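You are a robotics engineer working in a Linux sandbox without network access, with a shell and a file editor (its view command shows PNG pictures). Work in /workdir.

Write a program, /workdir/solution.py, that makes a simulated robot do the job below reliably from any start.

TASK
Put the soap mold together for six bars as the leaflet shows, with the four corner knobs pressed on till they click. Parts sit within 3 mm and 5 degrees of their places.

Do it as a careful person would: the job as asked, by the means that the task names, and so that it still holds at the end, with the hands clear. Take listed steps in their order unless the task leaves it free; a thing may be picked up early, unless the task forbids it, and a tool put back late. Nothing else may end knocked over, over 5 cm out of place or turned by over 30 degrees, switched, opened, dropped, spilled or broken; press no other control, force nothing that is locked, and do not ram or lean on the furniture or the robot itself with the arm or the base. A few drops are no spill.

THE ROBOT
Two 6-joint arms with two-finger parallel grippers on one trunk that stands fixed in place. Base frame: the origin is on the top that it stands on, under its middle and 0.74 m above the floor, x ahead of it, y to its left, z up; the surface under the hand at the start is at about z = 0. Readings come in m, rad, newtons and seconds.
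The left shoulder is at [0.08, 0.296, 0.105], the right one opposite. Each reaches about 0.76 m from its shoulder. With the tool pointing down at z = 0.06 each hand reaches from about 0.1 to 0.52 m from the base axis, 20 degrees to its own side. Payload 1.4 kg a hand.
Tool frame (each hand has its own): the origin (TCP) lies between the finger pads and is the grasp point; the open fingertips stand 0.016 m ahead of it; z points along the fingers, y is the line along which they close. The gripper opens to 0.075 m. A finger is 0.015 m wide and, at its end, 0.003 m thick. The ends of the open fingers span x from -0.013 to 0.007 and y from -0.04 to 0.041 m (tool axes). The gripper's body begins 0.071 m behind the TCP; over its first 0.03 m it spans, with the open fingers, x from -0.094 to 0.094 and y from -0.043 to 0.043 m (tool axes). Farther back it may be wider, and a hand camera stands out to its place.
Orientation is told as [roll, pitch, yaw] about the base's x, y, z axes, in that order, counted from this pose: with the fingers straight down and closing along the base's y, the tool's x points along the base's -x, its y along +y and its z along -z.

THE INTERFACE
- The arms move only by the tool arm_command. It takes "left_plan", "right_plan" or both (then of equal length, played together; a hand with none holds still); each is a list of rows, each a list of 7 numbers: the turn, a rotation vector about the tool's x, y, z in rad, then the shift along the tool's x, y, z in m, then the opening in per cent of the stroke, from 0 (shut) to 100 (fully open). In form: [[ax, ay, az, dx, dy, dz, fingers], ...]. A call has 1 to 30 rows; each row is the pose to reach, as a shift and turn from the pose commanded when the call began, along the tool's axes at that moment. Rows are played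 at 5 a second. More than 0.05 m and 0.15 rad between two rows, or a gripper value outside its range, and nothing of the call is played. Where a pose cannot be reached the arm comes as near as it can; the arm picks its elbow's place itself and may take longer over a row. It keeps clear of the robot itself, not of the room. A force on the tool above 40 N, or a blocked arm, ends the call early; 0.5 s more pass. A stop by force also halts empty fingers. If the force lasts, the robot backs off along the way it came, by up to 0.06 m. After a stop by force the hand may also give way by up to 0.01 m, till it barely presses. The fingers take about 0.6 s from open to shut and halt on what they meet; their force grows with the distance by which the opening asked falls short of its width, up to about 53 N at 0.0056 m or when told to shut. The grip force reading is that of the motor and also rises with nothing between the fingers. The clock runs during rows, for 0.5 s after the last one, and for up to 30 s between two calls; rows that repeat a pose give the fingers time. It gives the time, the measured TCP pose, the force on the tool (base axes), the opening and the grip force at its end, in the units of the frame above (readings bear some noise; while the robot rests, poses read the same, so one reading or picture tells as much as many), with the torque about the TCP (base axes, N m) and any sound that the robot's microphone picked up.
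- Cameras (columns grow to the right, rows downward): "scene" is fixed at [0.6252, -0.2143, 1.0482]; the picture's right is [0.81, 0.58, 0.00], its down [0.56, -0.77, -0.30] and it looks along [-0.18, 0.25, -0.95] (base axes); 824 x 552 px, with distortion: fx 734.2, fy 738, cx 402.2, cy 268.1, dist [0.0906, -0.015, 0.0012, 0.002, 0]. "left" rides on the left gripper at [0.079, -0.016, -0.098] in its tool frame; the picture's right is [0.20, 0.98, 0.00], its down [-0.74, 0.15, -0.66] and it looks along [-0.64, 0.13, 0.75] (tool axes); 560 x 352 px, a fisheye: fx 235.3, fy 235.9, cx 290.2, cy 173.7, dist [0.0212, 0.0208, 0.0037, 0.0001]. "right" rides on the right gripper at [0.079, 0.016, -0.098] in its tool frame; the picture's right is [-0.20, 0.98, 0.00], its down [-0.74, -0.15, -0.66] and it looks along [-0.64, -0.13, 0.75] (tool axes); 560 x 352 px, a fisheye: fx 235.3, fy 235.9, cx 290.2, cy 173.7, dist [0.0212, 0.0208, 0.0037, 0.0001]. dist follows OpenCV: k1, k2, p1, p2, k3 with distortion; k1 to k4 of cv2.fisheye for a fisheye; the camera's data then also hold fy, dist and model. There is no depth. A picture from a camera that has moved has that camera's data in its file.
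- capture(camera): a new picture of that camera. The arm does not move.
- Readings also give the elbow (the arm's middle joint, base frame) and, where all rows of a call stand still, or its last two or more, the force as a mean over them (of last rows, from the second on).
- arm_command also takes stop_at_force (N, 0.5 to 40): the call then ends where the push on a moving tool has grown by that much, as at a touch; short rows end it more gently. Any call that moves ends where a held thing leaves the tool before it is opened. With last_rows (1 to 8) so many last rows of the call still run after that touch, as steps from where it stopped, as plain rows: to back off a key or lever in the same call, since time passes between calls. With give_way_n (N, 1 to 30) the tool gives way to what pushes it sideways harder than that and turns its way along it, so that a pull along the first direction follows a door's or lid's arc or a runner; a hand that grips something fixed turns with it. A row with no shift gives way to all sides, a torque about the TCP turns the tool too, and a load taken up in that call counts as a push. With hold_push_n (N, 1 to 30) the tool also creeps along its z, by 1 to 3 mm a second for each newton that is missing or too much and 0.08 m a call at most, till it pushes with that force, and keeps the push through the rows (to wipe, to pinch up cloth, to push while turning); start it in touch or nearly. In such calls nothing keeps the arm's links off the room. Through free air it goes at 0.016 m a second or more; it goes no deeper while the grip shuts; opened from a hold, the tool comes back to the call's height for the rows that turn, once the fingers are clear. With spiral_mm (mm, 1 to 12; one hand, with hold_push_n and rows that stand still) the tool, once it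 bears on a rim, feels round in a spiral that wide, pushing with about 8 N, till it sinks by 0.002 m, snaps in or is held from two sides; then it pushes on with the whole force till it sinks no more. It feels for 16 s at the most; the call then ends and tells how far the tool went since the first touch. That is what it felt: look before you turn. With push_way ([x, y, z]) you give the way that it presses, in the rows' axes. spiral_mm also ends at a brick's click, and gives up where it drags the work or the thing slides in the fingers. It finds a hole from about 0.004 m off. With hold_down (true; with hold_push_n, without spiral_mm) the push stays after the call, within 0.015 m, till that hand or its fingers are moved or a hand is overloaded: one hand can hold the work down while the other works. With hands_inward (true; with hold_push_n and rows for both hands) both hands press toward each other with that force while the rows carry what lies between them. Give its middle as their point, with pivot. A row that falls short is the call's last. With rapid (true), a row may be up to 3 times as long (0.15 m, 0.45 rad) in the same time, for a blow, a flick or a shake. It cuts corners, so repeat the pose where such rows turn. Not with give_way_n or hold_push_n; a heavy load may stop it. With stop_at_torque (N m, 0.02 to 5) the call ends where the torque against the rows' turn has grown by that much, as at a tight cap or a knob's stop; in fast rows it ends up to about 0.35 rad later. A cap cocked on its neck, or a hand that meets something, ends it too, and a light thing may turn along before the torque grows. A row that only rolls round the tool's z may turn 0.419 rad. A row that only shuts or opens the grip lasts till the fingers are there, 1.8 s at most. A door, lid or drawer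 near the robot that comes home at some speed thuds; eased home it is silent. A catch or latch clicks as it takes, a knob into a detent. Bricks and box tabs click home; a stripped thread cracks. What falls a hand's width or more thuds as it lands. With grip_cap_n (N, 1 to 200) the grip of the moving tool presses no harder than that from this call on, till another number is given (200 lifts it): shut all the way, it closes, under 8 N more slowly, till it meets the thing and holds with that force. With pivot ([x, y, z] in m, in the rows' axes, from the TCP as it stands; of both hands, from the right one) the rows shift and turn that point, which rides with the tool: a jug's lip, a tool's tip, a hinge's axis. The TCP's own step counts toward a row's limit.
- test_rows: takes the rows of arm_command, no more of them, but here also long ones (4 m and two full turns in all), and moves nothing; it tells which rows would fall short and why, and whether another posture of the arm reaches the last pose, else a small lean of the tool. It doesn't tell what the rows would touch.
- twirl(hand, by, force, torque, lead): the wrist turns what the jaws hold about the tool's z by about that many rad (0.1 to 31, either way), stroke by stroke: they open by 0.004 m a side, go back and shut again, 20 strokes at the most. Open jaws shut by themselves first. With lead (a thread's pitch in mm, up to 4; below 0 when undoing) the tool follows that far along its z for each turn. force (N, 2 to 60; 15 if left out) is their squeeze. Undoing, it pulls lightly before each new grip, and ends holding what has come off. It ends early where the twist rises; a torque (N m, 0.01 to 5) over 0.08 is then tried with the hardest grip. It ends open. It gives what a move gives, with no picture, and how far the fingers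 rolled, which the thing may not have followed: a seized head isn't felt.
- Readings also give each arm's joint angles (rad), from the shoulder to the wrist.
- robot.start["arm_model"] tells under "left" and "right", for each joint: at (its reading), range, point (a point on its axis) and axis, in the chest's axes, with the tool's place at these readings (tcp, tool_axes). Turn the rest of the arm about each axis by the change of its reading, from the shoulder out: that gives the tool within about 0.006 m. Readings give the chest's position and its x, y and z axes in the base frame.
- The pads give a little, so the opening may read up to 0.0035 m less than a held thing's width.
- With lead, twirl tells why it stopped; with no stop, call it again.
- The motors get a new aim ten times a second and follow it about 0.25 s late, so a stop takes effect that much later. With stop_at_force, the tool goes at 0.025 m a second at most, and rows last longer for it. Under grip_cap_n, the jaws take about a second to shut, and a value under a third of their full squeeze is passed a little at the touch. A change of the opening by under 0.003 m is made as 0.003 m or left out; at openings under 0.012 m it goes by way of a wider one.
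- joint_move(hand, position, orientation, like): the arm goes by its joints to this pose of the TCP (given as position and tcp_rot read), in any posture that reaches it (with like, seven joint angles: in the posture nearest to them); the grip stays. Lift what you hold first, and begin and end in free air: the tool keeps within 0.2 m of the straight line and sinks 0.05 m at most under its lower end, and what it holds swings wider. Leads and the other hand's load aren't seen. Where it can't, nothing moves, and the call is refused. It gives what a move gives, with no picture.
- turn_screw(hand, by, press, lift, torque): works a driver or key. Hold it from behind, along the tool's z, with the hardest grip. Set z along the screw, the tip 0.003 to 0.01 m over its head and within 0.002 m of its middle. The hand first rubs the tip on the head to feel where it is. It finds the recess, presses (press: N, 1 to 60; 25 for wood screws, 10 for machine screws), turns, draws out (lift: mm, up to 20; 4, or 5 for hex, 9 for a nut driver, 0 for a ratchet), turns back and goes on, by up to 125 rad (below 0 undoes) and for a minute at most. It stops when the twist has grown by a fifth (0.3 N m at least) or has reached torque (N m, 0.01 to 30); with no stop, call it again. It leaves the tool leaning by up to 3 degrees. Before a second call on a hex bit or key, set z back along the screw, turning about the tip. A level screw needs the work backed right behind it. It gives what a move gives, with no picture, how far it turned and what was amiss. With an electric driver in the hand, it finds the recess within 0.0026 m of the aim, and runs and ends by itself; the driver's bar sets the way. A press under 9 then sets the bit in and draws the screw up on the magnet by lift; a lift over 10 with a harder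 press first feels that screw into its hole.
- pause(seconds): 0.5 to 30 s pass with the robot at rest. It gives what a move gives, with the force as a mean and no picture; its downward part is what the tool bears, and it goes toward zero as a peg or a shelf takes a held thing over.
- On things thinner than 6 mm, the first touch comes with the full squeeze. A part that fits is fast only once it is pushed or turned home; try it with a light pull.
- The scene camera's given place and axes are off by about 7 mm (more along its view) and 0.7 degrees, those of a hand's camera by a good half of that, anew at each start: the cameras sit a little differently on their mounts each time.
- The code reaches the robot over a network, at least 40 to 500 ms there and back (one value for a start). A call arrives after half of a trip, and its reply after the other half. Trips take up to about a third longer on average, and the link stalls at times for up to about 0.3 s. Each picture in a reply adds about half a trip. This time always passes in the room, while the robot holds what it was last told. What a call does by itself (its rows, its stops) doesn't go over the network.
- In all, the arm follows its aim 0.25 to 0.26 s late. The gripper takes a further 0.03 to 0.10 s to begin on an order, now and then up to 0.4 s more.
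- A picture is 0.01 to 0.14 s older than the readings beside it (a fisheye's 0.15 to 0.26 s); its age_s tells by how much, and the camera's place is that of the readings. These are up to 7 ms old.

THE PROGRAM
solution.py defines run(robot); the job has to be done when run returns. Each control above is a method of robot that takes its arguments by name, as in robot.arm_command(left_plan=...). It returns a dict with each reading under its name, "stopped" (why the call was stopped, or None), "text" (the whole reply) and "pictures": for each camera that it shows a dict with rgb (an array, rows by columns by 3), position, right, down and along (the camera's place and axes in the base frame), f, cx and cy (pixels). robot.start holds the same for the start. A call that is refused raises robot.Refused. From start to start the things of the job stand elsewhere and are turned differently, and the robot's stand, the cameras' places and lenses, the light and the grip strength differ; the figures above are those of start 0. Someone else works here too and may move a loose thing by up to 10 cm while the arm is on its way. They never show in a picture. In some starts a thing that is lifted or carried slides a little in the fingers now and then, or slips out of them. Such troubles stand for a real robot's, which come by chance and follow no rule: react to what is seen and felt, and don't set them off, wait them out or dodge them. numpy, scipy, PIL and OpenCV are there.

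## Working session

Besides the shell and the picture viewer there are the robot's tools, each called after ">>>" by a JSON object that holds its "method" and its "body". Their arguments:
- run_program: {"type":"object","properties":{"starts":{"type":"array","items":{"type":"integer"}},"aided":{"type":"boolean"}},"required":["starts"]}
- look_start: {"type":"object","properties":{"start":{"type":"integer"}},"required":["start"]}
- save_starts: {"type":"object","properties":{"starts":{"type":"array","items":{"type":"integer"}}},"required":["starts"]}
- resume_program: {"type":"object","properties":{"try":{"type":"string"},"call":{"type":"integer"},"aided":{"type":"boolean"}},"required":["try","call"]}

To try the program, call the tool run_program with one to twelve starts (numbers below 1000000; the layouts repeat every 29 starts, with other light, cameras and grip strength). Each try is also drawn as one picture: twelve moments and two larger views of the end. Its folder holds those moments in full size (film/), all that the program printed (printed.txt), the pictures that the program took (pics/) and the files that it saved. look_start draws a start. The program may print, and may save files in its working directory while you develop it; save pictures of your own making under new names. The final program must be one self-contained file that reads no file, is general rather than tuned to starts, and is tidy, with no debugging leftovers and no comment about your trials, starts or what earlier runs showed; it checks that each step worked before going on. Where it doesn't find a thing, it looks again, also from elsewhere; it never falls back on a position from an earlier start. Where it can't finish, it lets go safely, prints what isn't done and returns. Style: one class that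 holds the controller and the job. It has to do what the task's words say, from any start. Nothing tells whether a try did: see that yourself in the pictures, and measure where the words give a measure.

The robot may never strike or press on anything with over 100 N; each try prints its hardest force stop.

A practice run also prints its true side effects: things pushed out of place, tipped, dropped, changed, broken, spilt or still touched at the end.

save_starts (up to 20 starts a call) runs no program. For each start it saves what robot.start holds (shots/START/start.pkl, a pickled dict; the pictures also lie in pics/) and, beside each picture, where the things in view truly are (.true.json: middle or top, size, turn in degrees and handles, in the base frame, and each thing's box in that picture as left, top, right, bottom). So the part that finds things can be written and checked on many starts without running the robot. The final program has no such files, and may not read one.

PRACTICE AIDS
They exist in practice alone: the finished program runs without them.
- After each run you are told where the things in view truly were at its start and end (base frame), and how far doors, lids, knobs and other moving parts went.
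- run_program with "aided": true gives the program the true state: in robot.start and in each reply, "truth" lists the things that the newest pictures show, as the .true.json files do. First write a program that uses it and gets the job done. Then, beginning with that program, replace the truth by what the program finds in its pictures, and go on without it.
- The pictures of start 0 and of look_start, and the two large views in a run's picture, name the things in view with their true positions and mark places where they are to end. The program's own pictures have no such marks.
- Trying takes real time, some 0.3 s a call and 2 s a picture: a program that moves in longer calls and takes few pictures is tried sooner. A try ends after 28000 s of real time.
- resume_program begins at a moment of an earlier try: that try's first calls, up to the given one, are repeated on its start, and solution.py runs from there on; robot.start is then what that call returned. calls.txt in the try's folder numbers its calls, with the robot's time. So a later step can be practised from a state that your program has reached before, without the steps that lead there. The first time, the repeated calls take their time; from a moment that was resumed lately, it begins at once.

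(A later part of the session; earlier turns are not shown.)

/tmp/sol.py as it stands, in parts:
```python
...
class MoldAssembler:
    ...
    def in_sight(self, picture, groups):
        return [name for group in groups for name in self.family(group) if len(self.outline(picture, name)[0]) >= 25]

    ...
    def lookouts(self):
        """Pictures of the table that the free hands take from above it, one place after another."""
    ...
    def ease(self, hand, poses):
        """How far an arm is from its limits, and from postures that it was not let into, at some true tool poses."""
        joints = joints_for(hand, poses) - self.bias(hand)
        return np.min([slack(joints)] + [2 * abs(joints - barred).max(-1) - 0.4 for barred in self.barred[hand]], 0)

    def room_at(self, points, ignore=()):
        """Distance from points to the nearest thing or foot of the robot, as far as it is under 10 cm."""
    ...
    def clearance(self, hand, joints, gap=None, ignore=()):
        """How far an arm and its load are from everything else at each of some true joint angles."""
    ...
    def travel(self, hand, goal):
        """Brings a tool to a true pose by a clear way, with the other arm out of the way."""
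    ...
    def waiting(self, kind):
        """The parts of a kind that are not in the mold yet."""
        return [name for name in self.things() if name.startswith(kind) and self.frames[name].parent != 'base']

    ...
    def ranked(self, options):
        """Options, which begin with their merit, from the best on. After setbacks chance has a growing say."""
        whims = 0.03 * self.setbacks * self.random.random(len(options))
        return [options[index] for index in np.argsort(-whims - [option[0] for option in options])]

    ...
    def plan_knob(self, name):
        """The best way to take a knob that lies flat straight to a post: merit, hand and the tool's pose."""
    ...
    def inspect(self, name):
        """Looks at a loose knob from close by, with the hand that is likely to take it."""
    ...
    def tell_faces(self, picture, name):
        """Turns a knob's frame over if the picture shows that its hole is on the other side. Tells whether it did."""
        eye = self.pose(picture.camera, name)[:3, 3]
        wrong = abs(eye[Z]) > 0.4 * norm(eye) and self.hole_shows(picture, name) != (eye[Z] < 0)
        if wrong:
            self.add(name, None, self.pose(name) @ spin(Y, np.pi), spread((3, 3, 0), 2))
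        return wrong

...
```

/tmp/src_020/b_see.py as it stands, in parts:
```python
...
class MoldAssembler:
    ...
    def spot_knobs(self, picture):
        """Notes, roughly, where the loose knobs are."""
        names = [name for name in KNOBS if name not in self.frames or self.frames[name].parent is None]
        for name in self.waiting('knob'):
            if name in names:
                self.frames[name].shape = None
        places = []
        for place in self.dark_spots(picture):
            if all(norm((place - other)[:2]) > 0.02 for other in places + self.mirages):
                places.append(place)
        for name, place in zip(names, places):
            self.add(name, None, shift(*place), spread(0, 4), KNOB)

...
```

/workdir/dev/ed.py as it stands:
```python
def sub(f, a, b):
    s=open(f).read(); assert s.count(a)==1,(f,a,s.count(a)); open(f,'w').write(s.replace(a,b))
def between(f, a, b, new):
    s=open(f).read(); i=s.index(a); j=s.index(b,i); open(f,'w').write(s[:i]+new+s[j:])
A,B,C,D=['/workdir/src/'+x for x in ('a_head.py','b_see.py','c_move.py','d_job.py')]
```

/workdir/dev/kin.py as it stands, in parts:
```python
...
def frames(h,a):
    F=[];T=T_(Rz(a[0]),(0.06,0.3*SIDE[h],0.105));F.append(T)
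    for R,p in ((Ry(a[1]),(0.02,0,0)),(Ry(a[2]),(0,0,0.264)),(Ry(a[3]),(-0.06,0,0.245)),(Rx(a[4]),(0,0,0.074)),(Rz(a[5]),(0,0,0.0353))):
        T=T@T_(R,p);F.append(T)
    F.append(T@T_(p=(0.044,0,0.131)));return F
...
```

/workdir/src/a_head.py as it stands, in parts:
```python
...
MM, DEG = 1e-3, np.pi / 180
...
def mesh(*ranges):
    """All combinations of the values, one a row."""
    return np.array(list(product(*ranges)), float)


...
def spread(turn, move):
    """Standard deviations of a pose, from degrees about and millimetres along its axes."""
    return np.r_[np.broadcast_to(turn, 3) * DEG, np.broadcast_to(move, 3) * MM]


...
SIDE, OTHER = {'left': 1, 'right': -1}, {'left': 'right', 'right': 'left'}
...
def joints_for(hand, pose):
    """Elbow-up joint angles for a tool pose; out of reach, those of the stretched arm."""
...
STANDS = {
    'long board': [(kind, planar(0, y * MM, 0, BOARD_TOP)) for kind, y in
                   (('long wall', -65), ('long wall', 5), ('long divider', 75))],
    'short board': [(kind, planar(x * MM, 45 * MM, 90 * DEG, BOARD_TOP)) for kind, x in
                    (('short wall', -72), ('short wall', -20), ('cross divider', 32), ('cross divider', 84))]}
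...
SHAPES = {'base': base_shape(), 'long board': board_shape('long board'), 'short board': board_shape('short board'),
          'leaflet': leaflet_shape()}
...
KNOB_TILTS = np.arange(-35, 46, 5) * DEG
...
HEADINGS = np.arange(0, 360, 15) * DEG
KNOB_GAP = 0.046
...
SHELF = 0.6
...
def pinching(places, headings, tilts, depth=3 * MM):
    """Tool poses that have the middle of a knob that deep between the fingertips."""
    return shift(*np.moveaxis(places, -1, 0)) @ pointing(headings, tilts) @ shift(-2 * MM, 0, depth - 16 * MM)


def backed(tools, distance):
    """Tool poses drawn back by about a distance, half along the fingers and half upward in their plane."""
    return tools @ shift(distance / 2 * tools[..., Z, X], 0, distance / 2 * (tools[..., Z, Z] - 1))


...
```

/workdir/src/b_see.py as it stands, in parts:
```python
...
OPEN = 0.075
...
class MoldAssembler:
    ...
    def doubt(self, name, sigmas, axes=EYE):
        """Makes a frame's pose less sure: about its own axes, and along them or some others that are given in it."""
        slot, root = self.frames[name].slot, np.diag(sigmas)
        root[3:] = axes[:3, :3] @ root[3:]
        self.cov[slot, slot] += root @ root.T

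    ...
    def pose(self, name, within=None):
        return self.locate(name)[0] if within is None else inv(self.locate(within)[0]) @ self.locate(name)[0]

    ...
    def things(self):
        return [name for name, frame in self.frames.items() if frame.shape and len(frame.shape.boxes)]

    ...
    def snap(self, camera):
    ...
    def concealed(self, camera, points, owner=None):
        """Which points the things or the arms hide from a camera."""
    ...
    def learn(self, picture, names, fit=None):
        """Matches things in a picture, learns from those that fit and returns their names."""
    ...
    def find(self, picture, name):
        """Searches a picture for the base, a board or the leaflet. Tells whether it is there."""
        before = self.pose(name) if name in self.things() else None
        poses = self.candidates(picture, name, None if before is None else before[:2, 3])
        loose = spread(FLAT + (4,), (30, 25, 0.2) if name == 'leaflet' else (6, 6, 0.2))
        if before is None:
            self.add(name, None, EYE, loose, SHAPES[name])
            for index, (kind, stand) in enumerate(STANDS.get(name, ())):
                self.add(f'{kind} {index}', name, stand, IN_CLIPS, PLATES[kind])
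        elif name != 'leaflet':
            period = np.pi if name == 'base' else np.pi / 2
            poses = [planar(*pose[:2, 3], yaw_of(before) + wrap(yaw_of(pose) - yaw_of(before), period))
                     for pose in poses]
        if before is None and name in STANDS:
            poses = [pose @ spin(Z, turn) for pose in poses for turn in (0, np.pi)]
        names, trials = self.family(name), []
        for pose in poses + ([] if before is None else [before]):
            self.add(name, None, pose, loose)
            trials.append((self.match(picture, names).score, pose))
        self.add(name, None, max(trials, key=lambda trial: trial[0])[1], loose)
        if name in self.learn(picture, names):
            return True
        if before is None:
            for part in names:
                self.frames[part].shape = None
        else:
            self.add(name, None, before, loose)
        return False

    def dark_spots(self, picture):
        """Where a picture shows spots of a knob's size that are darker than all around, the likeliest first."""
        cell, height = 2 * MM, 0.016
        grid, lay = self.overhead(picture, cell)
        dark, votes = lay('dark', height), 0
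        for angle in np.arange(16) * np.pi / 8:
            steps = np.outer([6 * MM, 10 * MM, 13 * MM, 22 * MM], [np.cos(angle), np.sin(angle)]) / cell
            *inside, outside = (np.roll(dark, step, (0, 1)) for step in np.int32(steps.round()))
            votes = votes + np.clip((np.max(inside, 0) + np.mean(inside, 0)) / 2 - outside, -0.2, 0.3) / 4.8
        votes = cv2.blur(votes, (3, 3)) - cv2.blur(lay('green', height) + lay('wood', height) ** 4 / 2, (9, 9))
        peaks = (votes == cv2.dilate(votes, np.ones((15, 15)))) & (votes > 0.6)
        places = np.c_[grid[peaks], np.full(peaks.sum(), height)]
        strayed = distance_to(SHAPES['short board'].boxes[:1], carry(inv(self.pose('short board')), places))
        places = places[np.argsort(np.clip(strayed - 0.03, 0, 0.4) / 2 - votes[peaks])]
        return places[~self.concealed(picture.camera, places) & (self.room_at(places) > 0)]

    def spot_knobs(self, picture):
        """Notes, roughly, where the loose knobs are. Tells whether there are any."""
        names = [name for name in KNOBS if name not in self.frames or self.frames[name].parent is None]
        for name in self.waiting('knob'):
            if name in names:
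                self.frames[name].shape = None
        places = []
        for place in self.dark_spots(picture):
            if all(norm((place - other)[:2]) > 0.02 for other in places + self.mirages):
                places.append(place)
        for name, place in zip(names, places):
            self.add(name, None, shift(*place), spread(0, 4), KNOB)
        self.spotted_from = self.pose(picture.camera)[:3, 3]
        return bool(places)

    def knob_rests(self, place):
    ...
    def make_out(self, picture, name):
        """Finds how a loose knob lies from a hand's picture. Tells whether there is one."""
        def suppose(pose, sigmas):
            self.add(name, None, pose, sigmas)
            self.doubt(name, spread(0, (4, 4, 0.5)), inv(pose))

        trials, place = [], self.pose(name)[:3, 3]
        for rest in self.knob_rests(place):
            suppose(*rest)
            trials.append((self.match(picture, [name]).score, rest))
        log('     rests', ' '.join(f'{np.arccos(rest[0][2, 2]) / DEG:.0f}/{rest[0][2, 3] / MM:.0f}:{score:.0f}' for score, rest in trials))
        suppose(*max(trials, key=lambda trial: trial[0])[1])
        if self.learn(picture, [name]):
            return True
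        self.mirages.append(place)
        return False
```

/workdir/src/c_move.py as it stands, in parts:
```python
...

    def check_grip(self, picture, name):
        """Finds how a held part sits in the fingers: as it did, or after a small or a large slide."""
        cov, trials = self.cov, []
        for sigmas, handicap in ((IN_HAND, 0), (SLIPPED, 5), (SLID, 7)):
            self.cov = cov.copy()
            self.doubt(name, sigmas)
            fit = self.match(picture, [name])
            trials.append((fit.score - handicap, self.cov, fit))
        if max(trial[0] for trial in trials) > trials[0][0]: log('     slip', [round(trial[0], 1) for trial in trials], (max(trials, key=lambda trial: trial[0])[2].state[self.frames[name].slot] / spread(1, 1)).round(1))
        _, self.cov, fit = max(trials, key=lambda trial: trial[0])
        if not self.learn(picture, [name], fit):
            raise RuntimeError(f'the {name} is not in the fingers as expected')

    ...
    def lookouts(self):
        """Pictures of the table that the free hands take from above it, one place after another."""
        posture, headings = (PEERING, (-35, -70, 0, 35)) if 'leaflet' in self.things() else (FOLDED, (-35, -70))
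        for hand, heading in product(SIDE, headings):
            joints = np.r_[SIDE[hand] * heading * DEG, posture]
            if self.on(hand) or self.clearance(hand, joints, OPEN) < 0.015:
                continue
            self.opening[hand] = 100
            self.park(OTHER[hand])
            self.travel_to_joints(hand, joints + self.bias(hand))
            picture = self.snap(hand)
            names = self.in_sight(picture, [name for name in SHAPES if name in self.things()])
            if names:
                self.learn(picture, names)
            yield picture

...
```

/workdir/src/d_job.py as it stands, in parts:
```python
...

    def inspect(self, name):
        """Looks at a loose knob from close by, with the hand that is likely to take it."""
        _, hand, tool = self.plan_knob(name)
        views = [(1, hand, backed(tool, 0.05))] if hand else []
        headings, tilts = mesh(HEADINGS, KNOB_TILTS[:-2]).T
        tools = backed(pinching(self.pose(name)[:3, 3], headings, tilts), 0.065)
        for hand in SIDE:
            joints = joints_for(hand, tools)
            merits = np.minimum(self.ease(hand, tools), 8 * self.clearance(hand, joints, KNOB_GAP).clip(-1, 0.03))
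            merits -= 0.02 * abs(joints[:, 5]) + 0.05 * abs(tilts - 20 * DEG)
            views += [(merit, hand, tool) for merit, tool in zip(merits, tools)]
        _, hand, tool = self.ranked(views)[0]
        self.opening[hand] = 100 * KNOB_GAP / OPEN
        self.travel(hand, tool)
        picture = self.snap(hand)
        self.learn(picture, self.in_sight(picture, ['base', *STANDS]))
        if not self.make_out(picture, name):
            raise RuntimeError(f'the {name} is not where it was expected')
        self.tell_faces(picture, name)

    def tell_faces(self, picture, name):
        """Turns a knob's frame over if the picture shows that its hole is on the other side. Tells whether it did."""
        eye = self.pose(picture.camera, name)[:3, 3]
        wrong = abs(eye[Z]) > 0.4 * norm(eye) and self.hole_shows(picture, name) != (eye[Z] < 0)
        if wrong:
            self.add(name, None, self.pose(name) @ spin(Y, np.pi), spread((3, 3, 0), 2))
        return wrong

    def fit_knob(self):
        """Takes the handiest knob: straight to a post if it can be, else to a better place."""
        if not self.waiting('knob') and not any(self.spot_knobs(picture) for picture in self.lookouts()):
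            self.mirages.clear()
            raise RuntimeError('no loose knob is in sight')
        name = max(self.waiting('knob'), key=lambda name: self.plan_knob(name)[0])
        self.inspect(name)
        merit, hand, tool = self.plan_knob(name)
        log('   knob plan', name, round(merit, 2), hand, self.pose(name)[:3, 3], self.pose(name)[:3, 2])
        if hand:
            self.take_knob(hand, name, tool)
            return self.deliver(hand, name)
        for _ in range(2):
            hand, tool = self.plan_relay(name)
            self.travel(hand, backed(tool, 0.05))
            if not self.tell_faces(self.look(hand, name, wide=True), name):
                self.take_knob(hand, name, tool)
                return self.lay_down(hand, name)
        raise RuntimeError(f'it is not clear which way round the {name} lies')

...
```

```bash
cd /workdir; for s in 7 22; do cut -c1-230 runs/020_start$s/log.txt | sed -e "s/'corner knob', //g" | grep -v "^>" | head -64; done
```

```text
  #3 t=5 left camera: left_fingers=0.96/161
  #6 t=11 right camera: right_fingers=0.96/163
  #7 t=11 scene: base=0.90/406
  #7 t=11 scene: long_board=0.77/319 long_wall_0=0.91/114 long_wall_1=0.91/114 long_divider_2=0.93/123
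  #7 t=11 scene: short_board=0.77/329 short_wall_0=0.95/61 short_wall_1=0.95/61 cross_divider_2=0.91/71 cross_divider_3=0.91/68
  #7 t=11 scene: leaflet=0.97/153
   at base [0.499 0.012] 176 | long board [0.776 0.098] 1 | short board [0.209 0.085] -1 knobs 4
  #9 t=23 left camera: base=0.72/305 long_board=0.63/42 long_wall_0=0.69/29 short_board=0.76/214 short_wall_1=0.89/81 cross_divider_2=0.79/111 cross_divider_3=0.84/109 leaflet=0.62/148
spots 9 [array([0.214, 0.024]), array([0.334, 0.02 ]), array([0.268, 0.262]), array([0.376, 0.082])] [([0.105, 0.07, 0.019], 153.0, 0), ([0.217, 0.028, 0.019], -48.0, 0), ([0.121, 0.22,
  #11 t=27 left camera: base=0.76/286 long_board=0.82/131 long_wall_0=0.79/28 long_wall_1=0.79/38 long_divider_2=0.83/43 short_board=0.83/254 short_wall_0=0.96/73 short_wall_1=0.95/88 cross_divider_2=0.89/117 cross_divider_3=0.89/
spots 11 [array([0.108, 0.066]), array([0.222, 0.022]), array([0.346, 0.002]), array([-0.092, -0.226])] [([0.105, 0.07, 0.019], 153.0, 0), ([0.217, 0.028, 0.019], -48.0, 0), ([0.121, 0.
  #15 t=41 right camera: base=0.70/300 long_board=0.74/79 long_wall_0=0.69/40 long_wall_1=0.64/36 long_divider_2=0.67/43 short_board=0.83/268 short_wall_0=0.92/58 short_wall_1=0.88/48 cross_divider_2=0.79/62 cross_divider_3=0.76/5
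spots 15 [array([0.126, 0.214]), array([ 0.34 , -0.022]), array([0.102, 0.054]), array([0.222, 0.028])] [([0.105, 0.07, 0.019], 153.0, 0), ([0.217, 0.028, 0.019], -48.0, 0), ([0.121, 0.
  #17 t=46 right camera: base=0.75/269 long_board=0.81/74 long_wall_0=0.72/38 long_wall_1=0.61/30 long_divider_2=0.66/32 short_board=0.77/233 short_wall_0=0.89/46 short_wall_1=0.87/44 cross_divider_2=0.69/62 cross_divider_3=0.64/5
spots 17 [array([ 0.344, -0.016]), array([0.102, 0.058]), array([0.228, 0.03 ]), array([-0.006,  0.122])] [([0.105, 0.07, 0.019], 153.0, 0), ([0.217, 0.028, 0.019], -48.0, 0), ([0.121, 
  #19 t=52 right camera: base=0.70/315 long_board=0.66/42 long_divider_2=0.79/44 short_board=0.89/39 leaflet=0.93/45
spots 19 [array([ 0.352, -0.02 ]), array([ 0.408, -0.068]), array([ 0.47 , -0.072]), array([ 0.446, -0.07 ])] [([0.105, 0.07, 0.019], 153.0, 0), ([0.217, 0.028, 0.019], -48.0, 0), ([0.1
spots 21 [array([1.02 , 0.018]), array([ 0.92 , -0.036])] [([0.105, 0.07, 0.019], 153.0, 0), ([0.217, 0.028, 0.019], -48.0, 0), ([0.121, 0.22, 0.014], 178.0, 26), ([0.35,
  #23 t=60 scene: base=0.90/403
  #23 t=60 scene: long_board=0.77/320 long_wall_0=0.91/114 long_wall_1=0.92/114 long_divider_2=0.94/123
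  #23 t=60 scene: short_board=0.78/329 short_wall_0=0.94/61 short_wall_1=0.94/61 cross_divider_2=0.90/71 cross_divider_3=0.91/68
  #23 t=60 scene: leaflet=0.97/153
   at base [0.513 0.014] 176 | long board [0.79  0.102] 1 | short board [0.223 0.085] -1 knobs 4
  #25 t=67 left camera: short_wall_1=0.85/127 short_board=0.76/351 short_wall_0=0.87/107 cross_divider_2=0.88/158 cross_divider_3=0.85/160 base=0.77/385 long_board=0.71/27 long_wall_0=0.88/36
  #27 t=70 left camera: short_wall_1=0.82/125 short_board=0.72/401 short_wall_0=0.85/126 cross_divider_2=0.87/150 cross_divider_3=0.86/156
     reach miss [ 0.4  0.6 -0.4]
  #34 t=80 left camera: short_wall_1=0.93/81
  #36 t=82 left camera: short_wall_1=0.95/81
  #36 t=82 left camera: short_board=0.74/267 short_wall_0=0.85/85 cross_divider_2=0.90/130 cross_divider_3=0.84/143
  #39 t=87 left camera: short_wall_1=0.91/81
  #39 t=87 left camera: short_board=0.72/416 short_wall_0=0.85/125 cross_divider_2=0.88/163 cross_divider_3=0.88/156
   aligned [ 0.1  0.4  0.3  0.  -0.2 26. ]
   down 0 [-0.1 -0.1 -0.1  0.6  0.5 15.9]
   down 0 [-0.3  0.  -0.2  0.4  0.3  6.9]
   down 0 [-0.2  0.1 -0.1 -0.2  0.7  0. ]
  #49 t=104 scene: base=0.90/403
  #49 t=104 scene: long_board=0.77/319 long_wall_0=0.91/114 long_wall_1=0.92/114 long_divider_2=0.93/123
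  #49 t=104 scene: short_board=0.79/325 short_wall_0=0.95/61 short_wall_1=0.92/61 cross_divider_2=0.90/71 cross_divider_3=0.92/68
  #49 t=104 scene: leaflet=0.97/153
   at base [0.512 0.016] 176 | long board [0.789 0.104] 1 | short board [0.222 0.086] -1 knobs 4
truth [] [-0.02   0.046  0.01 ]
  #51 t=112 right camera: cross_divider_2=0.80/143 short_board=0.63/323 short_wall_0=0.87/106 short_wall_1=0.90/105 cross_divider_3=0.83/139 base=0.81/199 long_board=0.78/44 long_divider_2=0.80/60
  #53 t=115 right camera: cross_divider_2=0.81/143 short_board=0.62/319 short_wall_0=0.89/119 short_wall_1=0.88/113 cross_divider_3=0.85/142
     reach miss [ 1.2  0.1 -1.6]
  #62 t=127 right camera: cross_divider_2=0.87/90
  #64 t=129 right camera: cross_divider_2=0.86/90
  #64 t=129 right camera: short_board=0.71/199 short_wall_0=0.91/80 short_wall_1=0.90/78 cross_divider_3=0.84/131
  #67 t=134 right camera: cross_divider_2=0.88/90
  #67 t=134 right camera: short_board=0.66/345 short_wall_0=0.86/119 short_wall_1=0.89/113 cross_divider_3=0.85/149
   aligned [-0.1 -0.1  0.2  0.4  0.2 25.3]
   down 0 [-0.  -0.1 -0.  -0.  -0.2 15.3]
   down 0 [ 0.  -0.  -0.2 -0.4 -0.1  4.9]
   down 0 [-0.  -0.2 -0.2  0.3 -0.4  0.8]
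  #78 t=154 scene: base=0.90/403
  #78 t=154 scene: long_board=0.77/320 long_wall_0=0.91/114 long_wall_1=0.91/114 long_divider_2=0.93/124
  #78 t=154 scene: short_board=0.78/325 short_wall_0=0.95/61 short_wall_1=0.95/61 cross_divider_2=0.88/71 cross_divider_3=0.94/68
  #78 t=154 scene: leaflet=0.97/153
   at base [0.513 0.016] 176 | long board [0.79  0.105] 1 | short board [0.223 0.085] -0 knobs 4
truth [('cross divider', [0.248, 0.129, 0.045], 88.0, 0), ('cross divider', [0.3, 0.129, 0.045], 89.0, 0)] [0.032 0.044 0.01 ]
  #3 t=5 left camera: left_fingers=0.96/163
  #6 t=11 right camera: right_fingers=0.97/163
  #7 t=11 scene: base=0.85/369
  #7 t=11 scene: long_board=0.83/289 long_wall_0=0.93/109 long_wall_1=0.93/109 long_divider_2=0.95/119
  #7 t=11 scene: short_board=0.84/275 short_wall_0=0.91/55 short_wall_1=0.88/54 cross_divider_2=0.87/67 cross_divider_3=0.91/66
  #7 t=11 scene: leaflet=0.91/202
   at base [0.32  0.224] 21 | long board [ 0.397 -0.1  ] -88 | short board [0.376 0.484] -89 knobs 4
  #10 t=28 left camera: base=0.87/450 long_board=0.91/120 long_divider_2=0.79/53 short_board=0.83/182 short_wall_1=0.95/53 cross_divider_2=0.91/71 cross_divider_3=0.92/70 leaflet=0.51/114
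spots 10 [array([0.29, 0.36]), array([0.33 , 0.508]), array([0.508, 0.396]), array([ 0.274, -0.238])] [([0.379, 0.585, 0.019], -70.0, 0), ([0.295, 0.614, 0.014], 176.0, 85), ([0.352, 0.
  #12 t=32 left camera: base=0.80/367 long_board=0.87/140 long_wall_0=0.90/53 leaflet=0.71/84
spots 12 [array([0.208, 0.2  ]), array([0.22 , 0.166]), array([ 0.346, -0.24 ]), array([-0.03 , -0.132])] [([0.379, 0.585, 0.019], -70.0, 0), ([0.295, 0.614, 0.014], 176.0, 85), ([0.352
  #14 t=39 left camera: base=0.80/391 long_board=0.81/144 long_wall_0=0.90/45 long_wall_1=0.91/69 long_divider_2=0.84/82 short_board=0.77/251 short_wall_0=0.87/51 short_wall_1=0.91/44 cross_divider_2=0.89/30 cross_divider_3=0.87/6
spots 14 [array([0.302, 0.378]), array([0.276, 0.62 ]), array([0.344, 0.518]), array([0.36 , 0.594])] [([0.379, 0.585, 0.019], -70.0, 0), ([0.295, 0.614, 0.014], 176.0, 85), ([0.352, 0.
  #16 t=43 left camera: base=0.77/258 short_board=0.85/257 short_wall_0=0.86/50 short_wall_1=0.88/54 cross_divider_3=0.87/42 leaflet=0.75/59
spots 16 [array([0.276, 0.618]), array([0.302, 0.376]), array([0.344, 0.518]), array([0.37 , 0.598])] [([0.379, 0.585, 0.019], -70.0, 0), ([0.295, 0.614, 0.014], 176.0, 85), ([0.352, 0.
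  #19 t=50 right camera: base=0.75/218 long_board=0.87/221 long_wall_0=0.86/105 long_wall_1=0.88/103 long_divider_2=0.77/91 short_board=0.76/61 leaflet=0.52/26
spots 19 [array([0.278, 0.62 ]), array([0.366, 0.6  ]), array([0.298, 0.368]), array([0.342, 0.524])] [([0.379, 0.585, 0.019], -70.0, 0), ([0.295, 0.614, 0.014], 176.0, 85), ([0.352, 0.
  #21 t=54 right camera: base=0.71/307 long_board=0.85/186 long_wall_0=0.85/105 long_wall_1=0.87/106 long_divider_2=0.78/95 short_board=0.82/76 cross_divider_3=0.72/37 leaflet=0.58/43
spots 21 [array([0.286, 0.624]), array([0.368, 0.6  ]), array([0.3  , 0.372]), array([0.346, 0.524])] [([0.379, 0.585, 0.019], -70.0, 0), ([0.295, 0.614, 0.014], 176.0, 85), ([0.352, 0.
  #23 t=61 right camera: base=0.56/36 long_board=0.67/237 long_wall_0=0.83/113 long_wall_1=0.84/103 long_divider_2=0.74/87 leaflet=0.77/74
spots 23 [array([0.422, 0.158]), array([0.374, 0.14 ]), array([ 0.24, -0.27]), array([ 0.69, -0.42])] [([0.379, 0.585, 0.019], -70.0, 0), ([0.295, 0.614, 0.014], 176.0, 85), ([0.352, 0.
  #25 t=65 right camera: long_board=0.66/131 long_wall_0=0.84/62 long_wall_1=0.85/97 long_divider_2=0.75/111 leaflet=0.84/48
spots 25 [array([ 0.276, -0.314]), array([ 0.336, -0.33 ]), array([ 0.454, -0.252]), array([ 0.694, -0.428])] [([0.379, 0.585, 0.019], -70.0, 0), ([0.295, 0.614, 0.014], 176.0, 85), ([0
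  #27 t=69 scene: base=0.84/369
  #27 t=69 scene: long_board=0.81/289 long_wall_0=0.94/109 long_wall_1=0.93/110 long_divider_2=0.95/119
  #27 t=69 scene: short_board=0.84/275 short_wall_0=0.92/55 short_wall_1=0.89/54 cross_divider_2=0.87/67 cross_divider_3=0.91/66
  #27 t=69 scene: leaflet=0.91/202
   at base [0.323 0.222] 20 | long board [ 0.395 -0.103] -89 | short board [0.384 0.482] -89 knobs 4
  #29 t=75 left camera: short_wall_0=0.88/126 short_board=0.70/265 short_wall_1=0.89/108 cross_divider_2=0.85/145 cross_divider_3=0.88/88
  #31 t=77 left camera: short_wall_0=0.84/131 short_board=0.70/291 short_wall_1=0.92/122 cross_divider_2=0.85/173 cross_divider_3=0.84/77
     reach miss [-0.2  0.2 -1.3]
  #38 t=88 left camera: short_wall_0=0.80/83
  #40 t=90 left camera: short_wall_0=0.88/82
  #40 t=90 left camera: short_board=0.78/162 short_wall_1=0.87/82 cross_divider_2=0.84/103 cross_divider_3=0.85/102
  #43 t=94 left camera: short_wall_0=0.87/83
  #43 t=94 left camera: short_board=0.70/305 short_wall_1=0.94/124 cross_divider_2=0.85/174 cross_divider_3=0.81/72
   aligned [-0.  -0.  -0.1  0.   0.5 25.8]
   down 0 [ 0.3 -0.5 -0.1  1.1  0.5 19.5]
   down 0 [ 0.4 -0.5 -0.2  0.4  0.3 14. ]
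   down 0 [ 0.5 -0.6 -0.2  1.5  0.5  8.3]
   down 0 [ 0.5 -0.6 -0.2  1.2  0.8  3.5]
   down 0 [ 0.5 -0.6 -0.2  1.2  0.8  3.4]
  #53 t=112 left camera: short_wall_0=0.89/78
  #53 t=112 left camera: short_board=0.71/301 short_wall_1=0.89/121 cross_divider_2=0.86/179 cross_divider_3=0.78/70
   down 1 [-0.1  0.5  0.1 -2.3  0.3  0.1]
  #58 t=122 scene: base=0.84/369
  #58 t=122 scene: long_board=0.82/289 long_wall_0=0.93/109 long_wall_1=0.94/110 long_divider_2=0.95/119
  #58 t=122 scene: short_board=0.85/264 short_wall_0=0.93/55 short_wall_1=0.90/54 cross_divider_2=0.87/67 cross_divider_3=0.91/66
  #58 t=122 scene: leaflet=0.92/202
   at base [0.324 0.222] 20 | long board [ 0.395 -0.103] -89 | short board [0.385 0.481] -90 knobs 4
truth [] [-0.072  0.043  0.01 ]
  #60 t=128 left camera: cross_divider_2=0.86/142 short_board=0.71/297 short_wall_0=0.96/109 short_wall_1=0.94/104 cross_divider_3=0.87/140 base=0.70/221
  #62 t=131 left camera: cross_divider_2=0.81/139 short_board=0.70/294 short_wall_0=0.95/112 short_wall_1=0.93/96 cross_divider_3=0.87/143
     reach miss [ 0.6 -0.5 -0.9]
  #69 t=141 left camera: cross_divider_2=0.84/80
  #71 t=143 left camera: cross_divider_2=0.85/80
  #71 t=143 left camera: short_board=0.75/259 short_wall_0=0.95/102 short_wall_1=0.96/102 cross_divider_3=0.86/104
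  #74 t=148 left camera: cross_divider_2=0.90/80
  #74 t=148 left camera: short_board=0.68/307 short_wall_0=0.95/112 short_wall_1=0.94/109 cross_divider_3=0.90/150
   aligned [-0.   0.1  0.3 -0.8  0.9 26.4]
   down 0 [-0.1 -0.2 -0.3  0.5 -0.7 15.5]
   down 0 [-0.3 -0.2 -0.2  0.6 -0.5  5.6]
   down 0 [-0.2 -0.4 -0.2  0.8 -0.4  0.4]
  #84 t=165 scene: base=0.84/369
```

```bash
cd /workdir/dev; export OMP_NUM_THREADS=1 OPENBLAS_NUM_THREADS=1; python3 - <<'EOF'
from ed import *
between(D,"    def inspect(self, name):","    def tell_faces(",'''    def inspect(self, name):
        """Looks at a spotted knob from close by, with the hand that is likely to take it. Tells whether it is one."""
        _, hand, tool = self.plan_knob(name)
        views = [(1, hand, backed(tool, 0.05))] if hand else []
        headings, tilts = mesh(HEADINGS, KNOB_TILTS[:-2]).T
        tools = backed(pinching(self.pose(name)[:3, 3], headings, tilts), 0.065)
        for hand in SIDE:
            joints = joints_for(hand, tools)
            merits = np.minimum(self.ease(hand, tools), 8 * self.clearance(hand, joints, KNOB_GAP).clip(-1, 0.03))
            views += [(merit - 0.02 * abs(turn) - 0.05 * abs(tilt - 20 * DEG), hand, tool)
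                      for merit, turn, tilt, tool in zip(merits, joints[:, 5], tilts, tools) if merit > 0]
        place = self.pose(name)[:3, 3]
        for _, hand, tool in self.ranked(views)[:1]:
            self.opening[hand] = 100 * KNOB_GAP / OPEN
            self.travel(hand, tool)
            picture = self.snap(hand)
            self.learn_around(picture, ['base', *STANDS])
            if self.make_out(picture, name):
                self.tell_faces(picture, name)
                return True
        self.mirages.append(place)
        self.frames[name].shape = None
        return False

    def next_knob(self):
        """The handiest of the spotted knobs, seen from close by. If none was spotted, the hands look for one."""
        if self.waiting('knob'):
            name = max(self.waiting('knob'), key=lambda name: self.plan_knob(name)[0])
            if self.inspect(name):
                return name
            raise RuntimeError(f'the {name} is not where it was expected')
        for picture in self.lookouts():
            self.spot_knobs(picture)
            for name in self.waiting('knob'):
                if self.inspect(name):
                    return name
        self.mirages.clear()
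        raise RuntimeError('no loose knob can be found')

''')
between(D,"        if not self.waiting('knob') and not any(","        merit, hand, tool = self.plan_knob(name)\n        log",'''        name = self.next_knob()
''')
between(B,"        if self.learn(picture, [name]):\n            return True\n        self.mirages","return False",'''        return bool(self.learn(picture, [name]))
@@''')
sub(B,"@@return False","")
sub(B,"self.doubt(name, spread(0, (4, 4, 0.5)), inv(pose))","self.doubt(name, spread(0, (doubt, doubt, 0.5)), inv(pose))")
sub(B,"trials, place = [], self.pose(name)[:3, 3]","trials, place, doubt = [], self.pose(name)[:3, 3], 4 if self.spotted_from[Z] > SHELF else 12")
sub(B,'"""Notes, roughly, where the loose knobs are. Tells whether there are any."""','"""Notes, roughly, where the loose knobs are."""')
sub(B,"        return bool(places)\n","")
sub(B,'''        return places[~self.concealed(picture.camera, places) & (self.room_at(places) > 0)]''','''        rays = self.pose(picture.camera)[:3, 3] - places
        return places[~self.concealed(picture.camera, places) & (self.room_at(places) > 0)
                      & (rays[:, Z] > 0.45 * norm(rays, axis=1))]''')
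sub(C,'''            names = self.in_sight(picture, [name for name in SHAPES if name in self.things()])
            if names:
                self.learn(picture, names)
''','''            self.learn_around(picture, [name for name in SHAPES if name in self.things()])
''')
sub(C,'''    def check_grip(self, picture, name):''','''    def learn_around(self, picture, groups):
        names = self.in_sight(picture, groups)
        if names:
            self.learn(picture, names)

    def check_grip(self, picture, name):''')
EOF
tail -22 ../src/b_see.py; python3 t7.py 0 9 7; ./build.sh
```

```text
        view = self.pose(name, picture.camera)
        radii, angles = np.meshgrid(np.array([1, 2, 3, 8, 10, 12]) * MM, HEADINGS)
        face = np.sign(inv(view)[Z, 3]) * KNOB_HALF
        points = np.dstack([radii * np.cos(angles), radii * np.sin(angles), 0 * radii + face])
        light = sample(picture.smooth, project(picture, carry(view, points))).mean(2)
        log('     face', round(np.percentile(light[:, :3], 30) / np.median(light[:, 3:]), 2), np.median(light[:, 3:]), (inv(view)[:3, 3] / norm(view[:3, 3])).round(2))
        return np.percentile(light[:, :3], 30) < 0.75 * np.median(light[:, 3:])

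    def make_out(self, picture, name):
        """Finds how a loose knob lies from a hand's picture. Tells whether there is one."""
        def suppose(pose, sigmas):
            self.add(name, None, pose, sigmas)
            self.doubt(name, spread(0, (doubt, doubt, 0.5)), inv(pose))

        trials, place, doubt = [], self.pose(name)[:3, 3], 4 if self.spotted_from[Z] > SHELF else 12
        for rest in self.knob_rests(place):
            suppose(*rest)
            trials.append((self.match(picture, [name]).score, rest))
        log('     rests', ' '.join(f'{np.arccos(rest[0][2, 2]) / DEG:.0f}/{rest[0][2, 3] / MM:.0f}:{score:.0f}' for score, rest in trials))
        suppose(*max(trials, key=lambda trial: trial[0])[1])
        return bool(self.learn(picture, [name]))

0 r0.24 r0.25 [[0.354 0.152] t32 l5] r0.25
9 r0.25 r0.25 [[0.088 0.052] t88 l15 l15 r45 l45 r25 l75 r35 r5] [[0.343 0.16 ] t32 l5]
7 r0.25 r0.25 [[0.113 0.218] t32 X] r0.25
1981 solution.py
```

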